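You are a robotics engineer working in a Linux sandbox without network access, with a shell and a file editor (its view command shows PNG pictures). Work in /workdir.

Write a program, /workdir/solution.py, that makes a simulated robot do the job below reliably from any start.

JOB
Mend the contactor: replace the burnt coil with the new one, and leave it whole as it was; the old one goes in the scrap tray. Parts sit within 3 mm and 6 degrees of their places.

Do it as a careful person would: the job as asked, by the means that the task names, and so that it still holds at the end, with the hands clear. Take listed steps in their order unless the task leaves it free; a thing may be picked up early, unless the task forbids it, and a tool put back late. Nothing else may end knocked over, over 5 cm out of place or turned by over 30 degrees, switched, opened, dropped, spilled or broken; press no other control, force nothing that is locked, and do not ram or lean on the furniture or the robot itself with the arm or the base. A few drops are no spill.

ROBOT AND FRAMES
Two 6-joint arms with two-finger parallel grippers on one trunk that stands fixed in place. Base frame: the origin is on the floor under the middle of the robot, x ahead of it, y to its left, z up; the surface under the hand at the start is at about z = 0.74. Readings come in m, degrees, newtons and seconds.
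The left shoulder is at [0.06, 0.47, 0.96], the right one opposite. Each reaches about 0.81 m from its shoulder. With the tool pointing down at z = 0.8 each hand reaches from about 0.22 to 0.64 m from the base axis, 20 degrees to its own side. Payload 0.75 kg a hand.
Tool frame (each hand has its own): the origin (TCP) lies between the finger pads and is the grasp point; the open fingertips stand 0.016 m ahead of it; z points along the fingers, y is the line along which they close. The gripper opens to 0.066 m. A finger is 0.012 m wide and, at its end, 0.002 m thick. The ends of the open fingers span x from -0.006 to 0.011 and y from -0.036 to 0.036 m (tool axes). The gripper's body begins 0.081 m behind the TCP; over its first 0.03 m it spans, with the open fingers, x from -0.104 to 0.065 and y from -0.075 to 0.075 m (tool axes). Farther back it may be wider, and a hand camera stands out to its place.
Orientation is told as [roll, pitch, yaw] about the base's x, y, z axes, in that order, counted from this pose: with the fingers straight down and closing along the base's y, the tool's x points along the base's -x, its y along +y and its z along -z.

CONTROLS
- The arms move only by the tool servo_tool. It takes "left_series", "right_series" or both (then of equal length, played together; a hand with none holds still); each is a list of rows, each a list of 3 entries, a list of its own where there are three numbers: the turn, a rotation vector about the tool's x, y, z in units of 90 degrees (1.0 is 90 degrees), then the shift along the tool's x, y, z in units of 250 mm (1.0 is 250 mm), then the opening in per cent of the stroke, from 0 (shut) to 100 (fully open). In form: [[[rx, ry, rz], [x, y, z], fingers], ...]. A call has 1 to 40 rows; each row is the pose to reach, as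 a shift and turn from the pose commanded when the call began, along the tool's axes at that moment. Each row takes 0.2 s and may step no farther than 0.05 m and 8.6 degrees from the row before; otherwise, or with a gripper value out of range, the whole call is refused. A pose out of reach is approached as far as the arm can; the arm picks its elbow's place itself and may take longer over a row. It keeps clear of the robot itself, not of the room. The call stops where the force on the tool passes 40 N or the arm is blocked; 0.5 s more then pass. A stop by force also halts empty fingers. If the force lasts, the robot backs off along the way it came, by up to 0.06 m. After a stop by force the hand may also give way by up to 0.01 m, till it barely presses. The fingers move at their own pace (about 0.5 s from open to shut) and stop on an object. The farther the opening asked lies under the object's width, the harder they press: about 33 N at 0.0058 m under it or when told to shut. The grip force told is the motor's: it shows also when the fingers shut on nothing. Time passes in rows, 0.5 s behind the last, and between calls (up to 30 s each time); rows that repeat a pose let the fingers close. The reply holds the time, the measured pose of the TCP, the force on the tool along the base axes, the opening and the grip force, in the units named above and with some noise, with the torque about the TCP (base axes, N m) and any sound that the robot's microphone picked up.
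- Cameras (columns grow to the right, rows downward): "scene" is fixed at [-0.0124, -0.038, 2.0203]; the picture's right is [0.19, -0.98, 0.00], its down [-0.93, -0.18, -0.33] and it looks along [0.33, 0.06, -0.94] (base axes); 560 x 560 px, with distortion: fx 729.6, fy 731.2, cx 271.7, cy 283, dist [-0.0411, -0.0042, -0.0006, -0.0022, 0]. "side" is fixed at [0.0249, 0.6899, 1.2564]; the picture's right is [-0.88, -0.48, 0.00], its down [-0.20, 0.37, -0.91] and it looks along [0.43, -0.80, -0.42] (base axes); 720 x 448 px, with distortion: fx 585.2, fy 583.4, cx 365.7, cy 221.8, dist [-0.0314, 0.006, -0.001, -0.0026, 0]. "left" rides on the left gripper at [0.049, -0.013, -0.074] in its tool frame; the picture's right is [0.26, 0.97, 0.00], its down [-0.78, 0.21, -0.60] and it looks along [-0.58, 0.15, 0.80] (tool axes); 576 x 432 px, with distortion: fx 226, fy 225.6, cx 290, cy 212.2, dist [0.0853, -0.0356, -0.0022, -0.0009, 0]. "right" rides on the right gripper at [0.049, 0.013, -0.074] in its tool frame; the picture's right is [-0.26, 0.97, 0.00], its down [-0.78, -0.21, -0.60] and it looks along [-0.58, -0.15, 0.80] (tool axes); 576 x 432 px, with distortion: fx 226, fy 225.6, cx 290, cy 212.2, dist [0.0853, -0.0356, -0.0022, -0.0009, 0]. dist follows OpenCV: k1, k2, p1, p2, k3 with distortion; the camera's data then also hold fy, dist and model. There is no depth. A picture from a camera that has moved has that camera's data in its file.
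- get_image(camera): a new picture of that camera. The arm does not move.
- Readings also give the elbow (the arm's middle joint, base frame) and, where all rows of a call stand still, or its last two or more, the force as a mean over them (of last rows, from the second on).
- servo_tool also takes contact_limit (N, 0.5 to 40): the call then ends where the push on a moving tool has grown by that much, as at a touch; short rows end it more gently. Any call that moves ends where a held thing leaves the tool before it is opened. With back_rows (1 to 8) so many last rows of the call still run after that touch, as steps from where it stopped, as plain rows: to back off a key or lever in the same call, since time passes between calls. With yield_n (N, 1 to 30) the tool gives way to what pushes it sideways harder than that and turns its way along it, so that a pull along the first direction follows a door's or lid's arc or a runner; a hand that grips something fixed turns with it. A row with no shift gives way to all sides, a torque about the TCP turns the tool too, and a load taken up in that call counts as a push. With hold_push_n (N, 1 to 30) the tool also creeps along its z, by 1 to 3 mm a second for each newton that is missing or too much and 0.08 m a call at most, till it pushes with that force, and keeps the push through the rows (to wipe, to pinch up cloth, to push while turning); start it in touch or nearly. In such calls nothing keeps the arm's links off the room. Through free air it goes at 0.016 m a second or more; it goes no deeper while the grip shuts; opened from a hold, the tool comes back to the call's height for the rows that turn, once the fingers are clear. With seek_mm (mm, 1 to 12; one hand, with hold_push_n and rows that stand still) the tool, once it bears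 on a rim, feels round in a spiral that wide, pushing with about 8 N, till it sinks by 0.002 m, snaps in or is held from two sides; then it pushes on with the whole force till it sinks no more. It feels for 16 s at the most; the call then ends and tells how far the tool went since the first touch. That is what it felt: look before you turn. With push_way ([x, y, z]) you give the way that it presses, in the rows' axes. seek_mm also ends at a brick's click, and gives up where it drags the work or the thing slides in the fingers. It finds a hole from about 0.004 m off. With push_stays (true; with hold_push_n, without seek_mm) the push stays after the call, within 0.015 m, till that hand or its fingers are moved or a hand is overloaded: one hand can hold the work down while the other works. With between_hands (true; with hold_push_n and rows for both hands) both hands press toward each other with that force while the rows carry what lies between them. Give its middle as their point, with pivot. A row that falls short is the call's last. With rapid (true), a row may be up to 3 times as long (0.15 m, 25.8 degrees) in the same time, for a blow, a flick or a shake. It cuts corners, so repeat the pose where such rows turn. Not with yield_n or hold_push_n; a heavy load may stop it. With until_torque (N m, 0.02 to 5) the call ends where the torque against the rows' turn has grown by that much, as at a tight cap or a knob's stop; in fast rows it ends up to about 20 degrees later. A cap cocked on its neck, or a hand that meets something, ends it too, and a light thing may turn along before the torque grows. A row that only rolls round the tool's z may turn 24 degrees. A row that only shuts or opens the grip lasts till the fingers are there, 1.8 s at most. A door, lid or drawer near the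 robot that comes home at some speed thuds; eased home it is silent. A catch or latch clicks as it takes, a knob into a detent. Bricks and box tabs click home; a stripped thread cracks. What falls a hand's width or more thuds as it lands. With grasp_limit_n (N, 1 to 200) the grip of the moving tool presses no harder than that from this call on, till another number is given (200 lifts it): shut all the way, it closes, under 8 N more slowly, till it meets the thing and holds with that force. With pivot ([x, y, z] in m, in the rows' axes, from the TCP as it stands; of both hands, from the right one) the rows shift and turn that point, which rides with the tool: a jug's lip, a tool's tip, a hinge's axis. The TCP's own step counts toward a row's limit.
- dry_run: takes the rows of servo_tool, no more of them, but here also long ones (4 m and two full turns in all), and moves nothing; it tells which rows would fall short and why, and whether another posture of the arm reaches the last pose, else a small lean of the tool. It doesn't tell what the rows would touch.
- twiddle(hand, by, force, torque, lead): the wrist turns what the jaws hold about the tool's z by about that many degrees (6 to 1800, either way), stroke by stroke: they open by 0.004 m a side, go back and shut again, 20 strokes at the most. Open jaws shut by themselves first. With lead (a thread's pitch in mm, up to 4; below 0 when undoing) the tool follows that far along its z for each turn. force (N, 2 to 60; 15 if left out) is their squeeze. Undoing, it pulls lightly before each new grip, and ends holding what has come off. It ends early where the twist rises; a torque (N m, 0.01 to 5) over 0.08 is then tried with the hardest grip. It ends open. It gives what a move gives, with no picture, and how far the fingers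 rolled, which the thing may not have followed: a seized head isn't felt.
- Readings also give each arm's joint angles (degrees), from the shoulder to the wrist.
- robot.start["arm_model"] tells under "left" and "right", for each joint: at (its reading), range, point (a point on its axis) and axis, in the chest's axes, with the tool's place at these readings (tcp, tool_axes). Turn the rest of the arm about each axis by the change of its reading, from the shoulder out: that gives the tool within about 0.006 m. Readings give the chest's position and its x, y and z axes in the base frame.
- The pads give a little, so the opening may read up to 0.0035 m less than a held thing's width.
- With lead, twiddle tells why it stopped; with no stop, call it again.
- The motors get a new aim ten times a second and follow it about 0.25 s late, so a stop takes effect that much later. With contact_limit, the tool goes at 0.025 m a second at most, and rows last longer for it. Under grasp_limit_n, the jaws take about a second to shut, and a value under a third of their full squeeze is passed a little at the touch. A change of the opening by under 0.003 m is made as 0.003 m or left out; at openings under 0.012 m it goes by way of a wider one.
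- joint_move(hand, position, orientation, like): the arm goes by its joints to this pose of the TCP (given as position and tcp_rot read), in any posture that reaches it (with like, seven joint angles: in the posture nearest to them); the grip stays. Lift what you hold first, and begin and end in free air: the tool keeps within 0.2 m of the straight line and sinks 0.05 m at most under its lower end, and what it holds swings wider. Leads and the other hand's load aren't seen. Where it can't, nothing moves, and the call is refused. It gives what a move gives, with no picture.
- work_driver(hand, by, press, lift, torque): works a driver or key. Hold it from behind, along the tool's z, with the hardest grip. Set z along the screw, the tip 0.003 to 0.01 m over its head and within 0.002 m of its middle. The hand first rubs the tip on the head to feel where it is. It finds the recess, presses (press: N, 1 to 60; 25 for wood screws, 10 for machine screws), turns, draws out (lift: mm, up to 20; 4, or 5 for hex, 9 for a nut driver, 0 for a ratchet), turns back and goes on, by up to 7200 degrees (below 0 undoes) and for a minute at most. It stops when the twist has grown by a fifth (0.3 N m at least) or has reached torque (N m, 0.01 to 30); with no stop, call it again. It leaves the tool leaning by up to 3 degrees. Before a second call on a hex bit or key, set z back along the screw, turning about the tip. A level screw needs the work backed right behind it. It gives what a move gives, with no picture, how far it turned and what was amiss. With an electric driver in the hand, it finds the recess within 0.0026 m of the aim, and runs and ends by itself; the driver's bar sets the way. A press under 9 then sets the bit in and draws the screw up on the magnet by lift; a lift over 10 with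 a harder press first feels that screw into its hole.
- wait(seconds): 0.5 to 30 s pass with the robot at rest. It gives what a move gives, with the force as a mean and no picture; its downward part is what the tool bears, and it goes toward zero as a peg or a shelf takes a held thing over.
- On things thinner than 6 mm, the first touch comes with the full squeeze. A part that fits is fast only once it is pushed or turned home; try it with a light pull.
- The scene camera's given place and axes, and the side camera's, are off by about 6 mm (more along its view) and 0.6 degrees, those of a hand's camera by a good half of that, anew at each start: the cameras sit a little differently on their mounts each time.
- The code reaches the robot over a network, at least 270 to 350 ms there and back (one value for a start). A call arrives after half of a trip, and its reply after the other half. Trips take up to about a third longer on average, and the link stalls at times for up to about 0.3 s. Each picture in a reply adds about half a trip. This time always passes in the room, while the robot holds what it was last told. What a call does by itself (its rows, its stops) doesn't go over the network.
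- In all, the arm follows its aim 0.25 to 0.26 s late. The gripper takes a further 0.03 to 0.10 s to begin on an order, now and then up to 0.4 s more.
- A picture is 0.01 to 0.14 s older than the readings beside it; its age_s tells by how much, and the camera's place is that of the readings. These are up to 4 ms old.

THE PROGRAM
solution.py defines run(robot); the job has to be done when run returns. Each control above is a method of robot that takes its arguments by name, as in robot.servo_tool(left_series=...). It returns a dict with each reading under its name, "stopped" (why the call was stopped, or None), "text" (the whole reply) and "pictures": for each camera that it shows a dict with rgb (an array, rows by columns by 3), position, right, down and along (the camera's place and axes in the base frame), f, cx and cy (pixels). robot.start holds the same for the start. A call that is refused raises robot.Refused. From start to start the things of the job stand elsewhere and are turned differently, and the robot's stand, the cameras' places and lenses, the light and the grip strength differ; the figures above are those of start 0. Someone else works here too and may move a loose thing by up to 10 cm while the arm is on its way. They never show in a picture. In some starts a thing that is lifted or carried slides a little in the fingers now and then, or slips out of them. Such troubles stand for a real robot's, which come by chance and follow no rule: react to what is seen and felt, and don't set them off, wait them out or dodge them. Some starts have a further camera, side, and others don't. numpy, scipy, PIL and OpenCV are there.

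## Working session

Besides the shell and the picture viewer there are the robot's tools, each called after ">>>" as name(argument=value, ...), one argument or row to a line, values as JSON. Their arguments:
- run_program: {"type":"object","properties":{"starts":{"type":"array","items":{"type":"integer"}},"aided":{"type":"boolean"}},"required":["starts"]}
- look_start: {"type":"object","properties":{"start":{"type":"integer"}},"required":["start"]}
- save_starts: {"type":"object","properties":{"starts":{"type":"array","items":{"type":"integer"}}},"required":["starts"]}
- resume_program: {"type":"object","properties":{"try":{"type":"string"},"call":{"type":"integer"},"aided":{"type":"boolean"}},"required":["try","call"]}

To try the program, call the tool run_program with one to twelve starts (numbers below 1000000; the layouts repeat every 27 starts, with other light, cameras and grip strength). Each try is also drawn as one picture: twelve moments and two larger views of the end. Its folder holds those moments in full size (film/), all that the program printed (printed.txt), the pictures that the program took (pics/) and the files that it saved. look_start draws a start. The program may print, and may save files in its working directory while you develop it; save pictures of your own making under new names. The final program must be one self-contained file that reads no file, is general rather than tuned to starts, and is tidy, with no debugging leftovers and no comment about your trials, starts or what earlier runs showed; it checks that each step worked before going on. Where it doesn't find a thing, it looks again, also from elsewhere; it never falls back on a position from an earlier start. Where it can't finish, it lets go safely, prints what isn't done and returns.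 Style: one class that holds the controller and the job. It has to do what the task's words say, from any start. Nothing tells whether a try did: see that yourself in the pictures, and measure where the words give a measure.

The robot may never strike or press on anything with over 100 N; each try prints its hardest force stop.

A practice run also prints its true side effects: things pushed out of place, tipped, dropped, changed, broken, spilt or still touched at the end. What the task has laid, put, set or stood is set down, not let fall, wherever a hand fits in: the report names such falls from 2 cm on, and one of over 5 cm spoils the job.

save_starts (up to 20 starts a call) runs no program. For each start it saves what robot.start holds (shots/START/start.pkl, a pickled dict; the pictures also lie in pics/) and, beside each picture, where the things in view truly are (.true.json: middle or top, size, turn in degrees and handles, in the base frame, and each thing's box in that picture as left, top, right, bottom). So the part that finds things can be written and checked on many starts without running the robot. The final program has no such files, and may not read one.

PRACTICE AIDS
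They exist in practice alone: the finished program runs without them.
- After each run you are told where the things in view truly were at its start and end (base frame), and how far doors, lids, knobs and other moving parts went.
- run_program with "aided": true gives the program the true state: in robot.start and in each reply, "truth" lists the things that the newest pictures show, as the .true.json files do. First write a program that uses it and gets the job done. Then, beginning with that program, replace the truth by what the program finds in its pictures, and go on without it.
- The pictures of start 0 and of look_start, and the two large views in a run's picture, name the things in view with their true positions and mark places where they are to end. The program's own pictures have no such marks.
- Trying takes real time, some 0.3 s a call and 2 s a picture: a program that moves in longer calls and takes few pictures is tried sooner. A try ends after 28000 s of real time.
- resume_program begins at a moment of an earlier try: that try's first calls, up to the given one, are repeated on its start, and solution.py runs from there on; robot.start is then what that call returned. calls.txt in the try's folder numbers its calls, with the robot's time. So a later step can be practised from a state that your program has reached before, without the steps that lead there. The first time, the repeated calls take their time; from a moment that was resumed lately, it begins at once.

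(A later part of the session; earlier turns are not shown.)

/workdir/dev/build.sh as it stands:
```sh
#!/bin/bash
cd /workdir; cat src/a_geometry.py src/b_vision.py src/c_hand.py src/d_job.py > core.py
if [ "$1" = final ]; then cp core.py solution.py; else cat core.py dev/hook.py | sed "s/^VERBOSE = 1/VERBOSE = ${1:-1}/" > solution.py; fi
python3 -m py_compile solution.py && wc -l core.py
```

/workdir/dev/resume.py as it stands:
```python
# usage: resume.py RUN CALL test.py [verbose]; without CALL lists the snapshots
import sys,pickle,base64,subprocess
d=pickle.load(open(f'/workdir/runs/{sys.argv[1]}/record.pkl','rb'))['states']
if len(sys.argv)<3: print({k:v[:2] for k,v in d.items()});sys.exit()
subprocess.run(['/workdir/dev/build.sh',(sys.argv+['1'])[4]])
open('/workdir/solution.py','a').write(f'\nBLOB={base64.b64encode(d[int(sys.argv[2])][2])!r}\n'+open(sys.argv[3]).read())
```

```bash
cd /workdir && cat src/c_hand.py && cat dev/hook.py
```

```text
# ---------------------------------------------------------------- the hand (tool axes) and the arm

STROKE = 66 * MM
FINGERTIP = np.array([2.5, 0, 18]) * MM
# Lines of the outline of the finger at +y, as its camera sees it, counted from its gripping face.
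FINGER_LINES = np.array([[(14.7, 18.6, -19.4), (6.9, 3.0, 18.3)], [(7.3, 0.2, 18.3), (-2.3, 0.1, 18.3)],
                         [(-2.3, 0.1, 18.3), (-25.4, 6.4, -49.4)]]) * MM
FINGER_BLADE = np.array([(7.3, 0, 18.3), (7, 3, 18.3), (-2.3, 0, 18.3), (-28, 7, -58), (21, 31, -50),
                         (18, 5, -40), (-26, 8, -72), (16, 8, -68), (16, 35, -62)]) * MM
FINGER_KNUCKLE = np.array([(x, y, z) for x, z in ((14, -24), (24, -41), (28.5, -49), (27, -56), (10, -60))
                           for y in (4, 36)]) * MM
JOINT_SIGNS = dict(left=(-1, 1, 1, -1, 1, -1), right=(1, 1, 1, 1, 1, 1))
JOINT_ZEROS = (0, -78.69, -11.31, 0, 0, 0)


def both_fingers(points, opening):
    points = points + [0, opening / 2, 0]
    return points * [1, -1, 1], points


def finger_edges(view, opening, correction):
    """The fingers' outline as their camera should see it, dark against the mat."""
    counts = (24, 8, 36)
    line = np.vstack([np.linspace(a, b, n + 2)[1:-1] for (a, b), n in zip(FINGER_LINES, counts)])
    ways = np.repeat(FINGER_LINES[:, 1] - FINGER_LINES[:, 0], counts, 0)
    ways = np.vstack([ways * [-1, 1, -1], ways]) / np.tile(norm(ways), 2)[:, None]
    points = apply(correction, np.vstack(both_fingers(line, opening)))
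    tones = [np.tile(TONES[side], (len(ways), 1)) for side in ("dark", "mat")]
    return edges_at(view, points, ways @ correction[:3, :3].T, *tones)


def hand_points(opening, flare=0.4):
    """Points on the fingers, the gripper's body and the camera, to be kept off other things."""
    finger = [(x, y, 18 - back) for back in (0, 6, 12, 20, 30, 42, 56, 72)
              for x in (-4 - 0.34 * back, 2.5, 9 + 0.2 * back + 8 * (back > 50))
              for y in (0, 3 + flare * back)]
    palm = [(x, y, -81) for x in (-104, -70, -35, 0, 35, 65) for y in (-75, -38, 0, 38, 75)]
    palm += [(x, y, -111) for x in (-104, 65) for y in (-75, 75)]
    camera = [(x, y, z) for x, z in ((42, -62), (66, -72)) for y in (-28, 0, 28)]
    points = np.vstack([*both_fingers(np.array(finger), 0), palm, camera]) * MM
    travel = np.outer(np.repeat([-0.5, 0.5, 0], [len(finger), len(finger), len(palm + camera)]), [0, 1, 0])
    return points + np.multiply.outer(opening, travel)


def joints_for(arm, tool):
    """Azimuth, shoulder pitch, elbow bend, forearm roll, wrist pitch and tool roll for a pose."""
    upper, fore, hand = arm.lengths
    wrist = tool[..., :3, 3] - hand * tool[..., :3, 2] - arm.shoulder
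    azimuth = np.arctan2(wrist[..., 1], wrist[..., 0])
    bend = np.arccos(np.clip((norm(wrist) ** 2 - upper ** 2 - fore ** 2) / (2 * upper * fore), -1, 1))
    pitch = (-np.arctan2(wrist[..., 2], norm(wrist[..., :2]))
             - np.arctan2(fore * np.sin(bend), upper + fore * np.cos(bend)))
    rest = turn("y", -pitch - bend) @ turn("z", -azimuth) @ tool @ turn("y", -np.pi / 2)
    return np.stack([azimuth, pitch, bend, np.arctan2(rest[..., 1, 0], -rest[..., 2, 0]),
                     np.arccos(np.clip(rest[..., 0, 0], -1, 1)),
                     np.arctan2(rest[..., 0, 1], rest[..., 0, 2])], -1)


def tool_for(arm, joints):
    """The tool's pose, as the motors tell it, at these joint angles."""
    upper, fore, hand = (shift([length, 0, 0]) for length in arm.lengths)
    q = np.moveaxis(joints, -1, 0)
    return (shift(arm.shoulder) @ turn("z", q[0]) @ turn("y", q[1]) @ upper @ turn("y", q[2]) @ fore
            @ turn("x", q[3]) @ turn("y", q[4]) @ hand @ turn("x", q[5]) @ turn("y", np.pi / 2))


def rates(arm, joints, point=(0, 0, 0)):
    """How the tool turns, and how a point of it moves (rows), with each joint (columns)."""
    tools = tool_for(arm, joints + 1e-4 * np.eye(7, 6, -1)) @ shift(point)
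    return np.hstack([rotvec_of(tools[1:] @ inverse(tools[0])), (tools[1:] - tools[0])[:, :3, 3]]).T / 1e-4


def joints_read(arm, reading):
    """The joint angles of a reading, made finer by the tool's position."""
    told = (np.delete(reading[arm.side + "_joint angles"], 2) * JOINT_SIGNS[arm.side] + JOINT_ZEROS) * DEG
    gap = reading[arm.side + "_position"] - tool_for(arm, told)[:3, 3]
    return told + np.linalg.pinv(rates(arm, told)[3:]) @ gap


def line_between(start, end, stride):
    """Poses in a straight line after start, up to end."""
    twist, way = rotvec_of(end @ inverse(start)), end[:3, 3] - start[:3, 3]
    count = int(max(norm(way) / stride, norm(twist) / (4 * DEG))) + 1
    part = np.arange(1, count + 1)[:, None] / count
    return shift(part * way) @ about(start[:3, 3], part * twist) @ start


# ---------------------------------------------------------------- the table, as a map of heights

CELL = 2 * MM
MAP_ORIGIN, MAP_SHAPE = np.array([0.0, -0.7]), (700, 500)
MAP_POINTS = np.dstack([*np.meshgrid(*(MAP_ORIGIN[i] + CELL * np.arange(MAP_SHAPE[1 - i]) for i in (0, 1))),
                        np.full(MAP_SHAPE, TABLE)])


def look_up(grid, points):
    cells = ((points[..., :2] - MAP_ORIGIN) / CELL).round().astype(int)
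    return grid[np.clip(cells[..., 1], 0, MAP_SHAPE[0] - 1), np.clip(cells[..., 0], 0, MAP_SHAPE[1] - 1)]


def widened(grid, margin):
    return cv2.dilate(grid, disc(round(margin / CELL)))


def distance_from(mask):
    return cv2.distanceTransform((~mask).astype(np.uint8), cv2.DIST_L2, 5) * CELL


def hidden_heights(bare, eye, nearest):
    """How high things may stand where the eye sees no bare table.

    A wide thing may rise steeply behind its front edge, but not where the table shows past it.
    """
    ahead = MAP_POINTS[..., 0]
    front = np.maximum.accumulate(bare * np.maximum(ahead, nearest), 1)
    depth = cv2.dilate(cv2.erode((ahead - front) * (front > 0), np.ones((31, 1))), np.ones((71, 1)))
    rise = np.minimum(1.5 * depth, 0.3)
    rays = MAP_POINTS + 0.85 * rise[..., None] * UP - eye
    rise[look_up(bare, eye + rays * (TABLE - eye[2]) / rays[..., 2:])] = 0
    return np.maximum(rise, np.minimum(2 * distance_from(bare), 15 * MM))


def heights_of(name, at):
    """A map of the table with only this thing on it."""
    grid = np.full(MAP_SHAPE, TABLE, np.float32)
    for box in sorted(apply(at, corners(BODIES[name].low, BODIES[name].high)), key=lambda b: b[:, 2].max()):
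        fill_hull(grid, (box[:, :2] - MAP_ORIGIN) / CELL, float(box[:, 2].max()))
    return grid


def clearance(ground, tools, points):
    """How high above the ground the lowest of the points stays, for each pose of the tool."""
    placed = apply(tools, points)
    return (placed[..., 2] - look_up(ground, placed)).min(-1)


def rests_of(name):
    """Poses at the origin on each face (rows; upright first, then on either end) at many yaws."""
    tips = pose(np.array([(0, 0, 0), (1, 0, 0), (-1, 0, 0), (0, 1, 0), (0, -1, 0), (2, 0, 0)]) * np.pi / 2)
    tips = tips @ shift(-BODIES[name].middle)
    tips = raised(tips, -apply(tips, hull_of(name))[..., 2].min(1))
    return turn("z", np.arange(0, 360, 15) * DEG) @ tips[:, None]


def perches_of(name, seat, ground, dice):
    """Random poses in which a part may lie round its seat, each tilted till it sits lowest."""
    shape, perches = BODIES[name], [seat]
    tilts = pose(np.mgrid[-40:41:8, -40:41:8, :1].reshape(3, -1).T * DEG)
    for x, y, yaw, roll in dice.normal(size=(400, 4)) * (20 * MM, 25 * MM, 25 * DEG, 0.45):
        lying = turn("z", yaw) @ turn("y", round(roll) * np.pi / 2) @ shift(-shape.middle)
        poses = seat @ shift([x, y, 0]) @ tilts @ lying
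        gaps = clearance(ground, poses, shape.points[::3])
        perches.append(raised(poses[gaps.argmax()], -gaps.max()))
    return perches


def grasps_of(name, to_insert):
    """Tool poses in a part's frame: closing along any axis that fits, from all round that axis."""
    shape, grasps = BODIES[name], []
    for closing in (turn("z", np.pi / 2), np.eye(4), turn("x", np.pi / 2)):
        if 2 * shape.half @ np.abs(closing[:3, 1]) < STROKE - 8 * MM:
            tools = closing @ np.concatenate([turn("x", side) @ turn("y", np.arange(0, 360, 5) * DEG)
                                              for side in (0, np.pi)])
            pinch = shape.middle if abs(closing[2, 1]) > 0.5 else shape.pinch * UP
            if name == "cover" and to_insert:  # held near one end, so that the camera sees past it
                tools = tools[tools[:, 2, 0] < 0.05]
                pinch = pinch + np.outer(np.sign(tools[:, 1, 0]), [0, 22 * MM, 0])
            grasps.append(shift(pinch) @ tools @ shift(-FINGERTIP))
    return np.concatenate(grasps)


def width_in(name, grasp):
    """How far apart the fingers stand when they hold a part in this grasp."""
    return 2 * np.abs(grasp[..., :3, 1]).round() @ BODIES[name].half


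def squared(name, grip):
    """A part's pose in the hand once the shut fingers have turned it flat and centred it."""
    grip = about(FINGERTIP, np.cross(grip[:3, :3] @ grip[1, :3].round(), [0, 1, 0])) @ grip
    return shift([0, -middle_of(name, grip)[1], 0]) @ grip


def nearest_like(name, at, other):
    """Of the poses in which a thing looks the same as in this one, that nearest to the other."""
    count = BODIES[name].symmetry
    likes = at @ turn("z", np.arange(count) * 2 * np.pi / count)
    return likes[angle_between(other, likes).argmin()]


def misfit(name, at, goal):
    """Distance and angle between two poses of a part, like turns left aside."""
    distance = norm(middle_of(name, at) - middle_of(name, goal))
    return distance, angle_between(at, nearest_like(name, goal, at))




# ================================================================= development hooks
import pickle, time, traceback, sys
np.set_printoptions(suppress=True, precision=2, linewidth=200)
VERBOSE = 1
_fit = fit
_state = dict(n=0, robot=None)
def _t(): return _state['m'].reading['time']
def fit(view, guesses, fixed, twists, tries):
    f = _fit(view, guesses, fixed, twists, tries)
    _state['fits'].append(dict(pic=_state['n'] - 1, camera=view.camera.copy(), guesses=guesses, fixed=fixed, twists=twists, tries=tries, free=np.packbits(view.free), found=f and dict(poses=f.poses, score=f.score)))
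    if f:
        n = list(f.poses)[0]; g = guesses[f.index][n]
        print(f'   fit p{_state["n"]-1} {list(f.poses)} s={f.score:.2f} n={f.size:.0f} u={f.surprise:.1f} d={(middle_of(n, f.poses[n]) - middle_of(n, g)) * 1000} r={rotvec_of(f.correction) / DEG}')
    else: print('   fit none', list(guesses[0]))
    return f
class Proxy:
    def __init__(s, robot): s.r = robot; s.start = robot.start; s.Refused = robot.Refused; s.log = []
    def __getattr__(s, name):
        def call(**kw):
            o = getattr(s.r, name)(**kw)
            if name == 'get_image':
                _state['n'] += 1
                q = dict(o); q['pictures'] = {k: dict(p, rgb=None) for k, p in o['pictures'].items()}
                s.log.append((name, kw, q))
                if 'truth' in o: s.truth = o['truth']
            else: s.log.append((name, kw, o))
            return o
        return call
import zlib, base64
def snap(m, what, *a):
    _state['states'][len(m.robot.log)] = (what, a and a[0], zlib.compress(pickle.dumps(dict(arms=[vars(x) for x in m.arms], args=a, rest={k: v for k, v in vars(m).items() if k not in ('robot', 'arms', 'reading')}))))
class Dev(Mender):
    def advance(s, *a): snap(s, 'advance', *a); return Mender.advance(s, *a)
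    def insert(s, arm, *a): snap(s, 'insert', arm.holds, arm.side, *a); return Mender.insert(s, arm, *a)
    def recover(s, *a): snap(s, 'recover'); return Mender.recover(s, *a)
    def follow(s, arm, path, free=True):
        q0 = arm.angles; f0 = arm.trim.copy(); l0 = arm.aim - q0; by = sys._getframe(1).f_code.co_name
        try: Mender.follow(s, arm, path, free)
        finally:
            q1 = arm.angles; qg = path[-1]; e = (s.tool(arm) - s.tool(arm, qg))[:3, 3] * 1000
            _state['moves'].append(dict(side=arm.side, q0=q0, q1=q1, qg=qg, f0=f0, l0=l0, l1=arm.aim - q1, free=free, n=len(path), e=e, F=s.reading[arm.side + '_wrist_force'], by=by, t=_t()))
            if VERBOSE > 1: print(f'     mv t={_t():.0f} {by} n={len(path)} z={(s.tool(arm)[2,3]-TABLE)*1000:.1f} e={e} want={(qg-q0)/DEG} miss={(q1-qg)/DEG} F={s.reading[arm.side+"_wrist_force"]}')
    def command(s, arm, aims):
        try: Mender.command(s, arm, aims)
        finally:
            if s.reading.get('heard') or s.reading['stopped']: print(f'  t={_t():.0f} call {len(s.robot.log)} HEARD {s.reading.get("heard")} STOP {s.reading["stopped"]} F={s.reading[arm.side+"_wrist_force"]} w={s.width(arm)*1000:.1f}')
    def see_grip(s, arm, view, *a):
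        g = arm.grip; ok = Mender.see_grip(s, arm, view, *a); d = (arm.grip - g)[:3, 3] * 1000; r = rotvec_of(arm.grip @ inverse(g)) / DEG
        if norm(d) > 1.5 or norm(r) > 1.5: print(f'  t={_t():.0f} p{_state["n"]-1} grip moved {d} {r}')
        if not ok: print('  UNSEEN grip')
        return ok
    def persist(s, step, *a):
        def traced(*b):
            try: return step(*b)
            except (RuntimeError, s.robot.Refused): raise
            except Exception: print('CRASH', traceback.format_exc()); raise
        return Mender.persist(s, traced, *a)
    def calibrate(s, arm, picture):
        Mender.calibrate(s, arm, picture)
        if VERBOSE > 1: print('   mount', arm.side, round(arm.mount_score, 2), arm.mount[:3, 3] * 1000)
    def plan(s, name, where):
        r = Mender.plan(s, name, where)
        arm, g, goal, via = r; a, b = s.things[name] @ g, goal @ g
        d = lambda t: f'{t[:3,3]*1000} lean {np.arcsin(t[2,0])/-DEG:.0f} span {norm(t[:3,3]-arm.lengths[2]*t[:3,2]-arm.shoulder):.3f} roll {s.joints(arm,t)[5]/DEG:.0f}'
        print(f't={_t():.0f} call {len(s.robot.log)} p{_state["n"]} PLAN {name}->{where} {arm.side} via={via} up={s.things[name][2,:3].round(1)}>{goal[2,:3].round()} from {d(a)} to {d(b)}')
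        return r
    def search(s, view, name, *a):
        r = Mender.search(s, view, name, *a)
        print(f'  t={_t():.0f} p{_state["n"]-1} SEARCH {name}', *[f'{f.score:.2f}/{f.size:.0f} {middle_of(name, f.at)[:2]*1000} up={f.at[2,:3].round()};' for f in r]); return r
    def look_on_contactor(s, name):
        r = Mender.look_on_contactor(s, name); print(f'  t={_t():.0f} p{_state["n"]-1} PERCH {name} {r[0]:.2f}'); return r
    def set_fingers(s, arm, o):
        Mender.set_fingers(s, arm, o)
        if o == 0: print(f'  t={_t():.0f} grip {s.width(arm)*1000:.1f} F={s.reading[arm.side+"_wrist_force"]} skew={rotvec_of(arm.skew)/DEG} off={arm.offset*1000}')
    def line_up(s, arm, seat, *a):
        Mender.line_up(s, arm, seat, *a); m = inverse(seat) @ s.tool(arm) @ arm.grip
        print(f'  t={_t():.0f} p{_state["n"]-1} entered {m[:3,3]*1000} {rotvec_of(m)/DEG}')
    def descend(s, arm, goal, *a):
        r = Mender.descend(s, arm, goal, *a)
        print(f'  t={_t():.0f} descend touch={r} e={(s.tool(arm)-goal)[:3,3]*1000} F={s.reading[arm.side+"_wrist_force"]}')
        return r
    def sink(s, arm, seat):
        r = Mender.sink(s, arm, seat); m = inverse(seat) @ s.tool(arm) @ arm.grip
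        print(f'  t={_t():.0f} sunk {r} {m[:3,3]*1000} {rotvec_of(m)/DEG}'); return r
    def see_seated(s, arm, name, *a, **k):
        Mender.see_seated(s, arm, name, *a, **k); m = inverse(s.seat_of(name)) @ s.things[name]
        print(f'  t={_t():.0f} SEATED? {name} {m[:3,3]*1000} {rotvec_of(m)/DEG}')
def run(robot):
    p = Proxy(robot); _state.update(n=0, fits=[], moves=[], states={}); m = _state['m'] = _state.get('cls', Dev)(p)
    import io, contextlib; buf = io.StringIO()
    with contextlib.redirect_stdout(buf):
        try: m.mend()
        except Exception: print('CRASH', traceback.format_exc())
        print('END t', _t(), 'calls', len(p.log), 'pics', _state['n'], 'cpu', round(time.process_time()))
    if type(robot).__name__ != 'Offline': open('log.txt', 'w').write(buf.getvalue())
    print('\n'.join([l[:90] for l in buf.getvalue().split('\n') if l.startswith(('Trouble', 'Not done', 'END', 'CRASH')) or 'snap' in l][-7:]))
    if type(robot).__name__ != 'Offline': pickle.dump(dict(start=robot.start, log=p.log, fits=_state['fits'], moves=_state['moves'], states=_state['states']), open('record.pkl', 'wb'))

def resumed(robot, blob):
    p = Proxy(robot); _state.update(n=0, fits=[], moves=[], states={}); d = pickle.loads(zlib.decompress(base64.b64decode(blob)))
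    m = _state['m'] = Dev.__new__(Dev); vars(m).update(d['rest']); m.robot, m.reading = p, robot.start
    m.arms = [SimpleNamespace(**x) for x in d['arms']]
    return m, d['args']
def finish(m):
    print('END t', _t(), 'calls', len(m.robot.log), 'pics', _state['n'], 'cpu', round(time.process_time()))
    pickle.dump(dict(start=m.robot.start, log=m.robot.log, fits=_state['fits'], moves=_state['moves'], states=_state['states']), open('record.pkl', 'wb'))
```

```bash
cd /workdir && ls runs | tail -15; python3 dev/resume.py 033_start101; cat dev/t15.py; cat dev/s1.py; grep -n "PLAN\|Trouble" runs/033_start101/log.txt | cut -c1-220
```

```text
030_start92
030_start93
031_start84
033_start100
033_start101
033_start111
033_start116
033_start138
033_start143
033_start94
033_start95
033_start96
033_start97
033_start98
033_start99
{3: ('advance', 'cover'), 26: ('advance', 'carrier'), 47: ('advance', 'armature'), 69: ('advance', 'burnt coil'), 92: ('advance', 'burnt coil'), 116: ('advance', 'new coil'), 141: ('advance', 'new coil'), 153: ('insert', 'new coil'), 187: ('advance', 'armature'), 198: ('insert', 'armature'), 249: ('recover', ()), 252: ('recover', ()), 255: ('recover', ()), 257: ('recover', ()), 259: ('recover', ()), 261: ('recover', ()), 263: ('recover', ()), 265: ('recover', ()), 267: ('recover', ()), 269: ('recover', ()), 271: ('recover', ()), 273: ('recover', ()), 275: ('recover', ()), 277: ('recover', ()), 279: ('recover', ()), 281: ('recover', ()), 283: ('recover', ()), 285: ('recover', ()), 287: ('recover', ()), 289: ('recover', ()), 291: ('recover', ()), 293: ('recover', ()), 295: ('recover', ())}

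def run(robot):
    import io, contextlib
    m, a = resumed(robot, BLOB); buf = io.StringIO()
    steps = list(STEPS)[list(STEPS).index(a):]
    with contextlib.redirect_stdout(buf):
        try:
            while steps and m.persist(m.advance, *steps[0]): del steps[0]
            m.persist(m.withdraw); print('left', steps)
        except Exception: print('CRASH', traceback.format_exc())
        finish(m)
    open('log.txt', 'w').write(buf.getvalue())
    print('\n'.join([l[:90] for l in buf.getvalue().split('\n') if l.startswith(('Trouble', 'left', 'END', 'CRASH')) or 'snap' in l][-7:]))
exec(open('/workdir/dev/rec.py').read())
import zlib
def state(R,k):
    d=pickle.loads(zlib.decompress(R.states[k][2])); m=Mender.__new__(Mender);vars(m).update(d['rest']);m.arms=[SimpleNamespace(**x) for x in d['arms']]; return m
if __name__=='__main__':
  R=Rec('028_start79'); print({k:v[:2] for k,v in R.states.items()})
  m=state(R,22) if 22 in R.states else state(R,sorted(R.states)[2]); name='cover'; ims=[]
  print(list(m.things), m.lost)
  for pic in (3,6):
    f=R.fits_of(pic)[0]; v=R.view(f); t0=time.time(); seat=m.seat_of(name)
    P=perches_of(name,seat,m.ground(0),np.random.default_rng(0)); t1=time.time()
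    tw=np.vstack([f['twists'][:6],spread(raised(seat,0.01),(4,4,4),(4,4,3))])
    g=fit(v,[{name:p} for p in P],m.others(name),tw,1); t2=time.time()
    d=inverse(seat)@g.poses[name]; print(g.score,g.size,g.index,d[:3,3]*1000,rotvec_of(d)/DEG,t1-t0,t2-t1)
    ims.append(crop(v,g.poses,m.others(name)))
  mont(ims,2,'/workdir/pics/m.png')
17:t=8 call 3 p1 PLAN cover->aside left via=aside up=[0. 0. 1.]>[0. 0. 1.] from [451.51  40.52 821.37] lean 25 span 0.524 roll 63 to [300.06 145.34 769.37] lean 25 span 0.341 roll 94
45:t=50 call 26 p5 PLAN carrier->aside left via=aside up=[0. 0. 1.]>[0. 0. 1.] from [451.49  38.99 816.77] lean 20 span 0.536 roll 56 to [420.05 223.81 763.77] lean 20 span 0.403 roll 91
68:t=81 call 47 p9 PLAN armature->aside left via=aside up=[0. 0. 1.]>[0. 0. 1.] from [451.49  38.99 809.87] lean 20 span 0.536 roll 57 to [300.05 -56.19 763.77] lean 20 span 0.518 roll 38
92:t=112 call 69 p13 PLAN burnt coil->tray left via=aside up=[0. 0. 1.]>[0. 0. 1.] from [451.49  38.99 781.77] lean 20 span 0.535 roll 59 to [341.9   23.3  769.77] lean 20 span 0.500 roll 86
117:t=145 call 92 p17 PLAN burnt coil->tray right via=tray up=[-0.  0.  1.]>[0. 0. 1.] from [337.64  19.6  770.16] lean 10 span 0.528 roll 1 to [ 451.34 -177.46  774.16] lean 10 span 0.455 roll 9
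147:t=187 call 116 p21 PLAN new coil->seat right via=aside up=[0. 0. 1.]>[0. 0. 1.] from [ 287.47 -183.71  770.03] lean 15 span 0.398 roll -138 to [338.88  18.06 770.03] lean 15 span 0.511 roll 4
177:t=233 call 141 p25 PLAN new coil->seat left via=seat up=[ 0. -0.  1.]>[0. 0. 1.] from [338.65  25.05 769.77] lean 20 span 0.466 roll -49 to [451.49  38.99 781.77] lean 20 span 0.535 roll 59
241:t=306 call 187 p33 PLAN armature->seat left via=seat up=[0. 0. 1.]>[0. 0. 1.] from [301.01 -58.6  763.77] lean 20 span 0.520 roll 39 to [451.49  38.99 809.87] lean 20 span 0.536 roll 57
331:Trouble: stopped in row 12 (left hand): the force on the tool passed its limit at 40 N (the readings are from after the stop); the commanded pose is now the measured one.
337:Trouble: there is no room to set down the armature.
342:Trouble: there is no room to set down the armature.
346:Trouble: there is no room to set down the armature.
350:Trouble: there is no room to set down the armature.
354:Trouble: there is no room to set down the armature.
358:Trouble: there is no room to set down the armature.
362:Trouble: there is no room to set down the armature.
366:Trouble: there is no room to set down the armature.
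370:Trouble: there is no room to set down the armature.
374:Trouble: there is no room to set down the armature.
378:Trouble: there is no room to set down the armature.
382:Trouble: there is no room to set down the armature.
386:Trouble: there is no room to set down the armature.
390:Trouble: there is no room to set down the armature.
394:Trouble: there is no room to set down the armature.
398:Trouble: there is no room to set down the armature.
402:Trouble: there is no room to set down the armature.
406:Trouble: there is no room to set down the armature.
410:Trouble: there is no room to set down the armature.
414:Trouble: there is no room to set down the armature.
418:Trouble: there is no room to set down the armature.
422:Trouble: there is no room to set down the armature.
426:Trouble: there is no room to set down the armature.
```

```bash
cd /workdir && sed -n 241,345p runs/033_start101/log.txt | cut -c1-230
```

```text
t=306 call 187 p33 PLAN armature->seat left via=seat up=[0. 0. 1.]>[0. 0. 1.] from [301.01 -58.6  763.77] lean 20 span 0.520 roll 39 to [451.49  38.99 809.87] lean 20 span 0.536 roll 57
     mv t=311 travel n=11 z=82.7 e=[ 1.47 -0.94  0.75] want=[-19.2   -6.15  13.64   2.78 -14.39 -17.38] miss=[ 0.09 -0.02 -0.01 -0.15 -0.41  0.58] F=[11.4, -18.9, -5.3]
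   fit p33 ['armature'] s=0.90 n=254 u=0.1 d=[-0.08 -0.15 -0.  ] r=[ 0.  -0.   0.1]
     mv t=314 glide n=5 z=44.4 e=[-1.06 -0.03  1.42] want=[-0.7   5.68 -2.38 -0.69 -2.88  0.05] miss=[-0.04 -0.23  0.16 -0.22  0.08 -0.95] F=[-8.3, 16.4, 3.2]
   fit p34 ['armature'] s=0.71 n=267 u=1.1 d=[0.75 0.11 1.11] r=[-0.01  0.   -0.72]
     mv t=316 nudge n=1 z=40.4 e=[ 0.08 -1.84  1.59] want=[ 0.    0.5   0.    0.42 -0.74  1.65] miss=[-0.07  0.01 -0.33 -0.    0.08 -0.25] F=[-3.2, 7.8, 4.4]
     mv t=317 nudge n=1 z=37.3 e=[ 1.29 -1.58  2.09] want=[0.   0.5  0.   0.36 0.   0.  ] miss=[-0.01 -0.16 -0.02  0.04 -0.42  0.2 ] F=[-1.0, 4.2, 5.6]
     mv t=318 nudge n=1 z=30.5 e=[ 0.15  0.5  -0.43] want=[ 0.    0.65  0.   -0.2   0.    0.  ] miss=[ 0.02  0.02  0.03  0.11  0.03 -0.2 ] F=[-6.0, 12.6, 3.3]
     mv t=319 nudge n=1 z=24.9 e=[-0.68 -0.15 -0.37] want=[ 0.    0.62  0.   -0.48 -0.77  0.59] miss=[-0.    0.09 -0.11 -0.23  0.19 -0.09] F=[-6.9, 11.8, 5.4]
  t=319 descend touch=False e=[-0.96 -0.24 -0.37] F=[-6.9, 11.8, 5.4]
     mv t=320 nudge n=1 z=25.5 e=[ 0.8  -1.41  0.77] want=[0.   0.   0.   0.31 0.   0.  ] miss=[-0.02 -0.03  0.01 -0.12 -0.48  0.  ] F=[-2.5, 6.3, 4.3]
     mv t=321 nudge n=1 z=22.2 e=[-0.4   0.79 -0.28] want=[0.  0.3 0.  0.  0.  0. ] miss=[-0.02  0.05 -0.14  0.3   0.45  0.  ] F=[-6.6, 13.2, 4.7]
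  t=322 grip 19.5 F=[-2.1, 3.6, 4.1] skew=[ 2.04 -2.4  -3.89] off=[ -0.93 -10.19   1.7 ]
     mv t=324 glide n=3 z=38.3 e=[-0.2  1.1 -3.8] want=[ 0.   -2.28  0.06  0.83  2.13 -1.06] miss=[-0.02  0.41 -0.08  0.26  0.05 -0.64] F=[4.4, -6.3, -11.3]
   fit p35 ['armature'] s=0.42 n=167 u=0.3 d=[0.02 0.01 0.01] r=[-0.01 -0.   -0.  ]
   fit p35 ['armature'] s=0.68 n=172 u=1.0 d=[0.22 0.64 1.06] r=[ 0.02 -0.14  0.26]
   fit p35 ['armature'] s=0.69 n=191 u=1.6 d=[0.72 0.61 0.74] r=[-0.32 -0.15  1.01]
     mv t=328 travel n=12 z=88.9 e=[-1.59  0.58 -3.56] want=[19.98 -1.96 -8.35 -4.05 15.66 18.86] miss=[-0.08  0.35 -0.04  0.15  0.26 -0.16] F=[-2.4, 1.4, 2.2]
   fit p36 ['armature'] s=0.57 n=174 u=0.4 d=[0.02 0.02 0.01] r=[-0.01 -0.01 -0.02]
   fit p36 ['armature'] s=0.72 n=174 u=0.9 d=[0.   0.63 0.81] r=[ 0.25 -0.23 -0.12]
   fit p36 ['armature'] s=0.81 n=175 u=1.3 d=[-0.55  1.62  2.56] r=[ 2.31 -0.39  0.47]
  t=328 p36 grip moved [ 0.99 -0.56 -3.06] [-0.49  2.32 -0.35]
   fit p36 ['base', 'new coil'] s=0.79 n=597 u=0.7 d=[-0.16 -0.4  -0.2 ] r=[0.2  0.37 0.15]
     mv t=331 glide n=1 z=81.8 e=[ 0.01 -1.19  0.32] want=[ 0.73  0.67  1.12 -3.75 -2.93  3.75] miss=[-0.17  0.11 -0.32  0.34  0.1  -0.35] F=[4.0, -3.9, 3.3]
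     mv t=332 nudge n=1 z=78.7 e=[ 0.87  2.27 -2.77] want=[ 0.    0.    0.    0.33  0.   -0.3 ] miss=[ 0.15  0.17  0.16  0.28 -0.12 -0.3 ] F=[-7.3, 6.1, 0.9]
     mv t=333 nudge n=1 z=78.9 e=[ 0.86  0.39 -0.7 ] want=[ 0.    0.    0.   -0.89  0.    0.9 ] miss=[ 0.   -0.01  0.14  0.2  -0.37 -0.3 ] F=[-0.3, 1.1, 1.2]
     mv t=334 nudge n=1 z=78.9 e=[-0.98  0.25 -2.6 ] want=[ 0.   -0.26  0.   -0.2   0.41  0.29] miss=[ 0.01  0.25  0.05 -0.19  0.04  0.21] F=[13.1, -11.6, -9.7]
     mv t=335 nudge n=1 z=80.1 e=[-0.97  0.98 -1.96] want=[ 0.   -0.34  0.    0.2   0.   -0.25] miss=[-0.01  0.17 -0.01  0.2   0.28 -0.25] F=[10.2, -8.9, -9.6]
   fit p37 ['armature'] s=0.78 n=175 u=0.2 d=[-0.01  0.   -0.  ] r=[-0.01 -0.    0.01]
   fit p37 ['armature'] s=0.76 n=182 u=0.8 d=[-0.02 -0.38 -0.54] r=[-0.44 -0.09  0.15]
   fit p37 ['armature'] s=0.78 n=185 u=0.3 d=[ 0.03 -0.66 -0.95] r=[-1.16 -0.05  0.12]
   fit p37 ['base', 'new coil'] s=0.81 n=573 u=0.3 d=[ 0.61 -0.16  0.02] r=[ 0.06 -0.01  0.01]
     mv t=337 nudge n=1 z=81.0 e=[-0.73  0.65  0.61] want=[ 0.    0.    0.    0.   -0.5   0.25] miss=[ 0.01 -0.07 -0.04  0.1   0.4  -0.15] F=[3.6, -4.0, -8.2]
     mv t=338 nudge n=1 z=82.0 e=[ 1.5  -0.49  0.61] want=[ 0.    0.    0.   -0.22 -0.28  0.  ] miss=[ 0.05 -0.04  0.02 -0.09 -0.42  0.4 ] F=[20.5, -16.6, -7.5]
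     mv t=340 nudge n=1 z=81.8 e=[-1.09  0.21  0.08] want=[ 0.    0.    0.    0.    0.46 -0.25] miss=[-0.01 -0.05  0.06 -0.11  0.23  0.25] F=[4.8, -4.7, -8.5]
     mv t=341 nudge n=1 z=82.3 e=[-0.64  0.46  0.32] want=[ 0.   0.   0.   0.  -0.3  0. ] miss=[ 0.02 -0.02 -0.05  0.01  0.35  0.  ] F=[4.4, -4.6, -7.9]
   fit p38 ['armature'] s=0.83 n=171 u=0.2 d=[0.01 0.02 0.  ] r=[ 0.   -0.   -0.01]
   fit p38 ['armature'] s=0.85 n=173 u=0.3 d=[-0.    0.23  0.21] r=[ 0.1  -0.15 -0.01]
   fit p38 ['armature'] s=0.85 n=171 u=0.3 d=[-0.01  0.28  0.27] r=[ 0.24 -0.21 -0.02]
   fit p38 ['base', 'new coil'] s=0.81 n=610 u=0.3 d=[-0.04  0.11 -0.15] r=[-0.08  0.06 -0.07]
     mv t=343 nudge n=1 z=83.3 e=[-0.48  0.37  0.68] want=[ 0.    0.    0.    0.   -0.38  0.  ] miss=[ 0.05 -0.05 -0.05 -0.09  0.32  0.  ] F=[-1.0, 0.2, -8.8]
   fit p39 ['armature'] s=0.71 n=159 u=0.3 d=[-0.02 -0.02  0.  ] r=[-0.01 -0.    0.01]
   fit p39 ['armature'] s=0.78 n=159 u=0.9 d=[ 0.06 -0.44 -0.59] r=[-0.59 -0.13 -0.04]
   fit p39 ['armature'] s=0.75 n=153 u=0.3 d=[ 0.09 -0.63 -0.82] r=[-0.99 -0.11 -0.05]
   fit p39 ['base', 'new coil'] s=0.81 n=601 u=0.2 d=[-0.06 -0.18 -0.1 ] r=[-0.02 -0.02 -0.01]
     mv t=345 line_up n=1 z=76.1 e=[ 2.05 -0.76  3.64] want=[ 0.    1.09 -0.    0.   -0.    0.  ] miss=[-0.02 -0.61  0.55  0.   -1.06 -0.3 ] F=[5.2, -3.0, 6.1]
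  t=345 p39 entered [ 0.77  0.62 11.56] [-0.28 -0.33  0.67]
     mv t=350 sink n=12 z=76.7 e=[3.55 1.06 5.1 ] want=[-0.04  1.07 -1.22  0.1   0.66  0.45] miss=[ 0.39 -0.31 -0.36 -0.19  0.37  0.45] F=[-19.3, 16.4, 4.6]
     mv t=351 nudge n=1 z=77.0 e=[ 3.58 -0.2   4.27] want=[ 0.    0.45  0.   -0.91  0.76  0.25] miss=[ 0.12 -0.41 -0.03  0.21 -0.5   0.35] F=[-3.6, 3.4, 3.1]
     mv t=352 nudge n=1 z=76.7 e=[3.31 0.35 7.88] want=[-0.49  0.71  0.    0.95  0.   -1.2 ] miss=[ 0.39 -0.69 -0.09 -0.54  0.2   0.7 ] F=[-8.6, 10.3, 7.6]
  t=352 descend touch=True e=[ 3.55  0.21 20.16] F=[-8.6, 10.3, 7.6]
     mv t=356 sink n=12 z=76.9 e=[1.19 0.81 4.7 ] want=[-0.37  0.24  0.36  0.43 -0.7  -0.51] miss=[ 0.08 -0.67  0.35  0.17 -0.18  0.01] F=[-16.1, 14.8, 3.9]
     mv t=357 nudge n=1 z=76.9 e=[ 2.81 -0.01  4.05] want=[ 0.    0.44  0.   -0.51  0.36  0.25] miss=[ 0.13 -0.38 -0.03  0.11 -0.27 -0.05] F=[-16.8, 15.7, 1.3]
     mv t=358 nudge n=1 z=77.0 e=[ 3.12 -0.13  8.61] want=[ 0.    0.92  0.   -0.67  0.    0.58] miss=[ 0.17 -0.78 -0.19  0.16  0.2   0.02] F=[-12.1, 12.9, 6.8]
  t=358 descend touch=True e=[ 3.45 -0.09 20.46] F=[-12.1, 12.9, 6.8]
     mv t=363 sink n=12 z=77.2 e=[2.97 0.81 4.7 ] want=[-0.37  0.58 -0.37  0.78  0.03 -0.87] miss=[ 0.22 -0.35 -0.27  0.21  0.23  0.17] F=[-15.5, 14.7, 4.3]
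     mv t=364 nudge n=1 z=77.0 e=[ 4.32 -0.04  3.81] want=[ 0.    0.43  0.   -0.77  0.91  0.  ] miss=[ 0.29 -0.26 -0.13 -0.2  -0.45  0.  ] F=[-10.2, 10.7, 4.3]
     mv t=365 nudge n=1 z=76.5 e=[4.39 0.91 7.78] want=[-0.64  0.69  0.    1.32  0.   -0.75] miss=[ 0.52 -0.66 -0.09 -0.62  0.1   0.25] F=[-15.4, 16.0, 7.1]
  t=365 descend touch=True e=[ 4.75  0.51 19.96] F=[-15.4, 16.0, 7.1]
     mv t=369 sink n=12 z=76.5 e=[-0.09  1.66  4.5 ] want=[-0.37  0.23  0.52 -0.03 -0.86  0.34] miss=[ 0.15 -0.61  0.24  0.02  0.46 -0.14] F=[-25.5, 23.8, 6.9]
     mv t=370 nudge n=1 z=76.8 e=[ 3.78 -0.27  5.08] want=[ 0.    0.54  0.   -0.58  0.    0.49] miss=[ 0.14 -0.46 -0.08  0.2  -0.42  0.01] F=[-15.0, 15.5, 6.5]
     mv t=371 nudge n=1 z=77.2 e=[ 4.42 -0.54  8.65] want=[ 0.    0.87  0.   -0.71  0.4   0.47] miss=[ 0.19 -0.59 -0.57  0.3   0.28 -0.17] F=[-19.5, 21.5, 7.6]
  t=371 descend touch=True e=[ 4.85 -0.49 20.66] F=[-19.5, 21.5, 7.6]
  t=371 sunk False [ 4.76 -0.63 12.68] [-0.63  0.3  -0.09]
     mv t=374 glide n=3 z=89.1 e=[ 2.15 -1.29  0.66] want=[-0.66 -1.88  0.99  1.55  0.96 -1.9 ] miss=[ 0.07  0.09 -0.18 -0.27 -0.45  0.3 ] F=[19.2, -16.9, -8.1]
   fit p40 ['armature'] s=0.54 n=148 u=0.4 d=[-0.03  0.02 -0.01] r=[-0.02 -0.    0.  ]
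   fit p40 ['armature'] s=0.65 n=146 u=0.9 d=[ 0.01 -0.23 -0.4 ] r=[-0.64 -0.08 -0.21]
   fit p40 ['armature'] s=0.70 n=146 u=0.8 d=[ 0.21 -0.99 -1.13] r=[-1.43 -0.14 -0.51]
   fit p40 ['base', 'new coil'] s=0.84 n=596 u=0.5 d=[ 0.36 -0.12 -0.02] r=[-0.2   0.01 -0.04]
     mv t=376 nudge n=1 z=80.6 e=[-2.34 -1.11 -2.46] want=[0.  0.6 0.  0.  0.  0. ] miss=[-0.3   0.13  0.19  0.2  -0.22 -0.6 ] F=[3.8, -1.8, 3.7]
     mv t=377 nudge n=1 z=77.7 e=[ 0.28  0.49 -2.52] want=[ 0.    0.    0.    0.66 -0.5   0.  ] miss=[ 0.05  0.23  0.07 -0.05 -0.22  0.1 ] F=[-3.0, 3.6, 3.4]
     mv t=378 nudge n=1 z=80.6 e=[ 0.49 -0.4  -1.42] want=[ 0.   -0.45  0.    0.    0.33  0.  ] miss=[-0.02  0.18 -0.03 -0.01 -0.27  0.  ] F=[12.6, -10.9, -9.0]
   fit p41 ['armature'] s=0.76 n=144 u=0.2 d=[-0.01 -0.01  0.  ] r=[-0.01 -0.01 -0.01]
   fit p41 ['armature'] s=0.78 n=147 u=0.6 d=[-0.01 -0.17 -0.15] r=[-0.33 -0.21 -0.16]
   fit p41 ['armature'] s=0.75 n=148 u=0.5 d=[ 0.05 -0.19 -0.25] r=[-0.67 -0.34 -0.22]
   fit p41 ['base', 'new coil'] s=0.81 n=563 u=0.6 d=[-0.4   0.31 -0.55] r=[ 0.19 -0.02  0.07]
     mv t=381 nudge n=1 z=82.6 e=[ 0.95 -0.63  1.6 ] want=[0.   0.   0.   0.   0.34 0.  ] miss=[-0.01 -0.19  0.09 -0.   -0.35  0.  ] F=[15.4, -13.3, -8.2]
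     mv t=382 nudge n=1 z=82.8 e=[0.56 0.27 0.41] want=[0.   0.   0.   0.   0.35 0.  ] miss=[-0.   -0.07  0.03  0.2  -0.1  -0.1 ] F=[14.6, -12.0, -8.7]
   fit p42 ['armature'] s=0.76 n=145 u=0.3 d=[-0.02  0.01 -0.01] r=[-0.02 -0.   -0.  ]
   fit p42 ['armature'] s=0.77 n=143 u=0.4 d=[-0.02 -0.05 -0.13] r=[-0.28 -0.11 -0.11]
   fit p42 ['armature'] s=0.79 n=147 u=0.4 d=[ 0.01 -0.11 -0.15] r=[-0.39 -0.24 -0.16]
   fit p42 ['base', 'new coil'] s=0.83 n=578 u=0.6 d=[ 0.32 -0.33  0.53] r=[ 0.05 -0.04  0.16]
     mv t=384 line_up n=1 z=75.9 e=[-0.75 -0.51  3.05] want=[ 0.    0.93  0.   -0.    0.    0.  ] miss=[ 0.01 -0.33  0.08 -0.3   0.24  0.3 ] F=[4.4, -4.8, 3.1]
  t=384 p42 entered [-1.63  0.86 10.96] [ 0.09 -0.01 -0.45]
     mv t=388 sink n=12 z=74.1 e=[-0.41  1.1   2.7 ] want=[ 0.14  0.93 -1.01 -0.03 -0.44 -0.23] miss=[ 0.07 -0.29 -0.03  0.13  0.6  -0.47] F=[-21.0, 21.3, 8.0]
     mv t=390 nudge n=1 z=74.0 e=[0.76 0.38 4.15] want=[ 0.    0.48  0.   -0.37 -0.28  0.61] miss=[ 0.09 -0.41 -0.06  0.07  0.33 -0.31] F=[-19.1, 21.6, 10.4]
     mv t=391 nudge n=1 z=73.8 e=[0.99 0.18 8.28] want=[ 0.    0.92  0.   -0.46 -0.53  0.72] miss=[ 0.14 -0.82 -0.05 -0.04  0.59 -0.32] F=[-18.0, 20.0, 13.9]
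  t=391 descend touch=True e=[ 1.29  0.15 16.86] F=[-18.0, 20.0, 13.9]
  t=395 call 249 HEARD None STOP stopped in row 12 (left hand): the force on the tool passed its limit at 40 N (the readings are from after the stop); the commanded pose is now the measured one F=[11.3, -9.3, 3.6] w=19.4
     mv t=395 sink n=12 z=73.2 e=[-1.27  1.15  3.9 ] want=[-0.33  0.38  0.09  0.73 -0.97 -0.23] miss=[ 0.07 -0.6   0.37 -0.11  0.42 -0.07] F=[11.3, -9.3, 3.6]
Trouble: stopped in row 12 (left hand): the force on the tool passed its limit at 40 N (the readings are from after the stop); the commanded pose is now the measured one.
     mv t=398 glide n=4 z=93.8 e=[-2.5  1.2 -9.4] want=[ 0.   -2.64 -1.16  1.05  3.5  -1.82] miss=[-0.12  0.81  0.21  0.16 -0.09  0.22] F=[-0.9, 0.2, -11.4]
   fit p43 ['armature'] s=0.61 n=174 u=0.7 d=[ 0.05  0.02 -0.02] r=[ 0.   -0.01 -0.02]
   fit p43 ['armature'] s=0.69 n=169 u=0.9 d=[ 0.29 -0.33 -0.84] r=[-0.39  0.16 -0.12]
   fit p43 ['armature'] s=0.78 n=178 u=1.2 d=[ 0.58 -1.06 -1.46] r=[-0.87 -0.6  -0.31]
  t=398 p43 grip moved [-0.59  0.73  1.76] [-0.46 -0.85  0.52]
Trouble: there is no room to set down the armature.
     mv t=402 glide n=4 z=125.6 e=[-0.7  0.7 -0.4] want=[ 0.   -2.33 -1.72  0.92  3.75 -1.77] miss=[ 0.03 -0.32  0.73 -0.2  -0.57 -0.33] F=[-1.8, 2.9, -10.7]
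   fit p44 ['armature'] s=0.82 n=177 u=0.5 d=[-0.03  0.03 -0.03] r=[-0.   -0.    0.01]
   fit p44 ['armature'] s=0.86 n=178 u=0.3 d=[-0.05  0.07 -0.38] r=[ 0.14 -0.03  0.  ]
   fit p44 ['armature'] s=0.85 n=176 u=0.1 d=[-0.07  0.09 -0.33] r=[ 0.24 -0.02  0.  ]
Trouble: there is no room to set down the armature.
   fit p45 ['armature'] s=0.84 n=176 u=0.1 d=[-0.  0.  0.] r=[ 0.  0. -0.]
   fit p45 ['armature'] s=0.85 n=175 u=0.1 d=[-0.01 -0.01  0.  ] r=[ 0.02 -0.01 -0.04]
   fit p45 ['armature'] s=0.85 n=175 u=0.1 d=[-0.05  0.05  0.05] r=[ 0.14 -0.04 -0.06]
```

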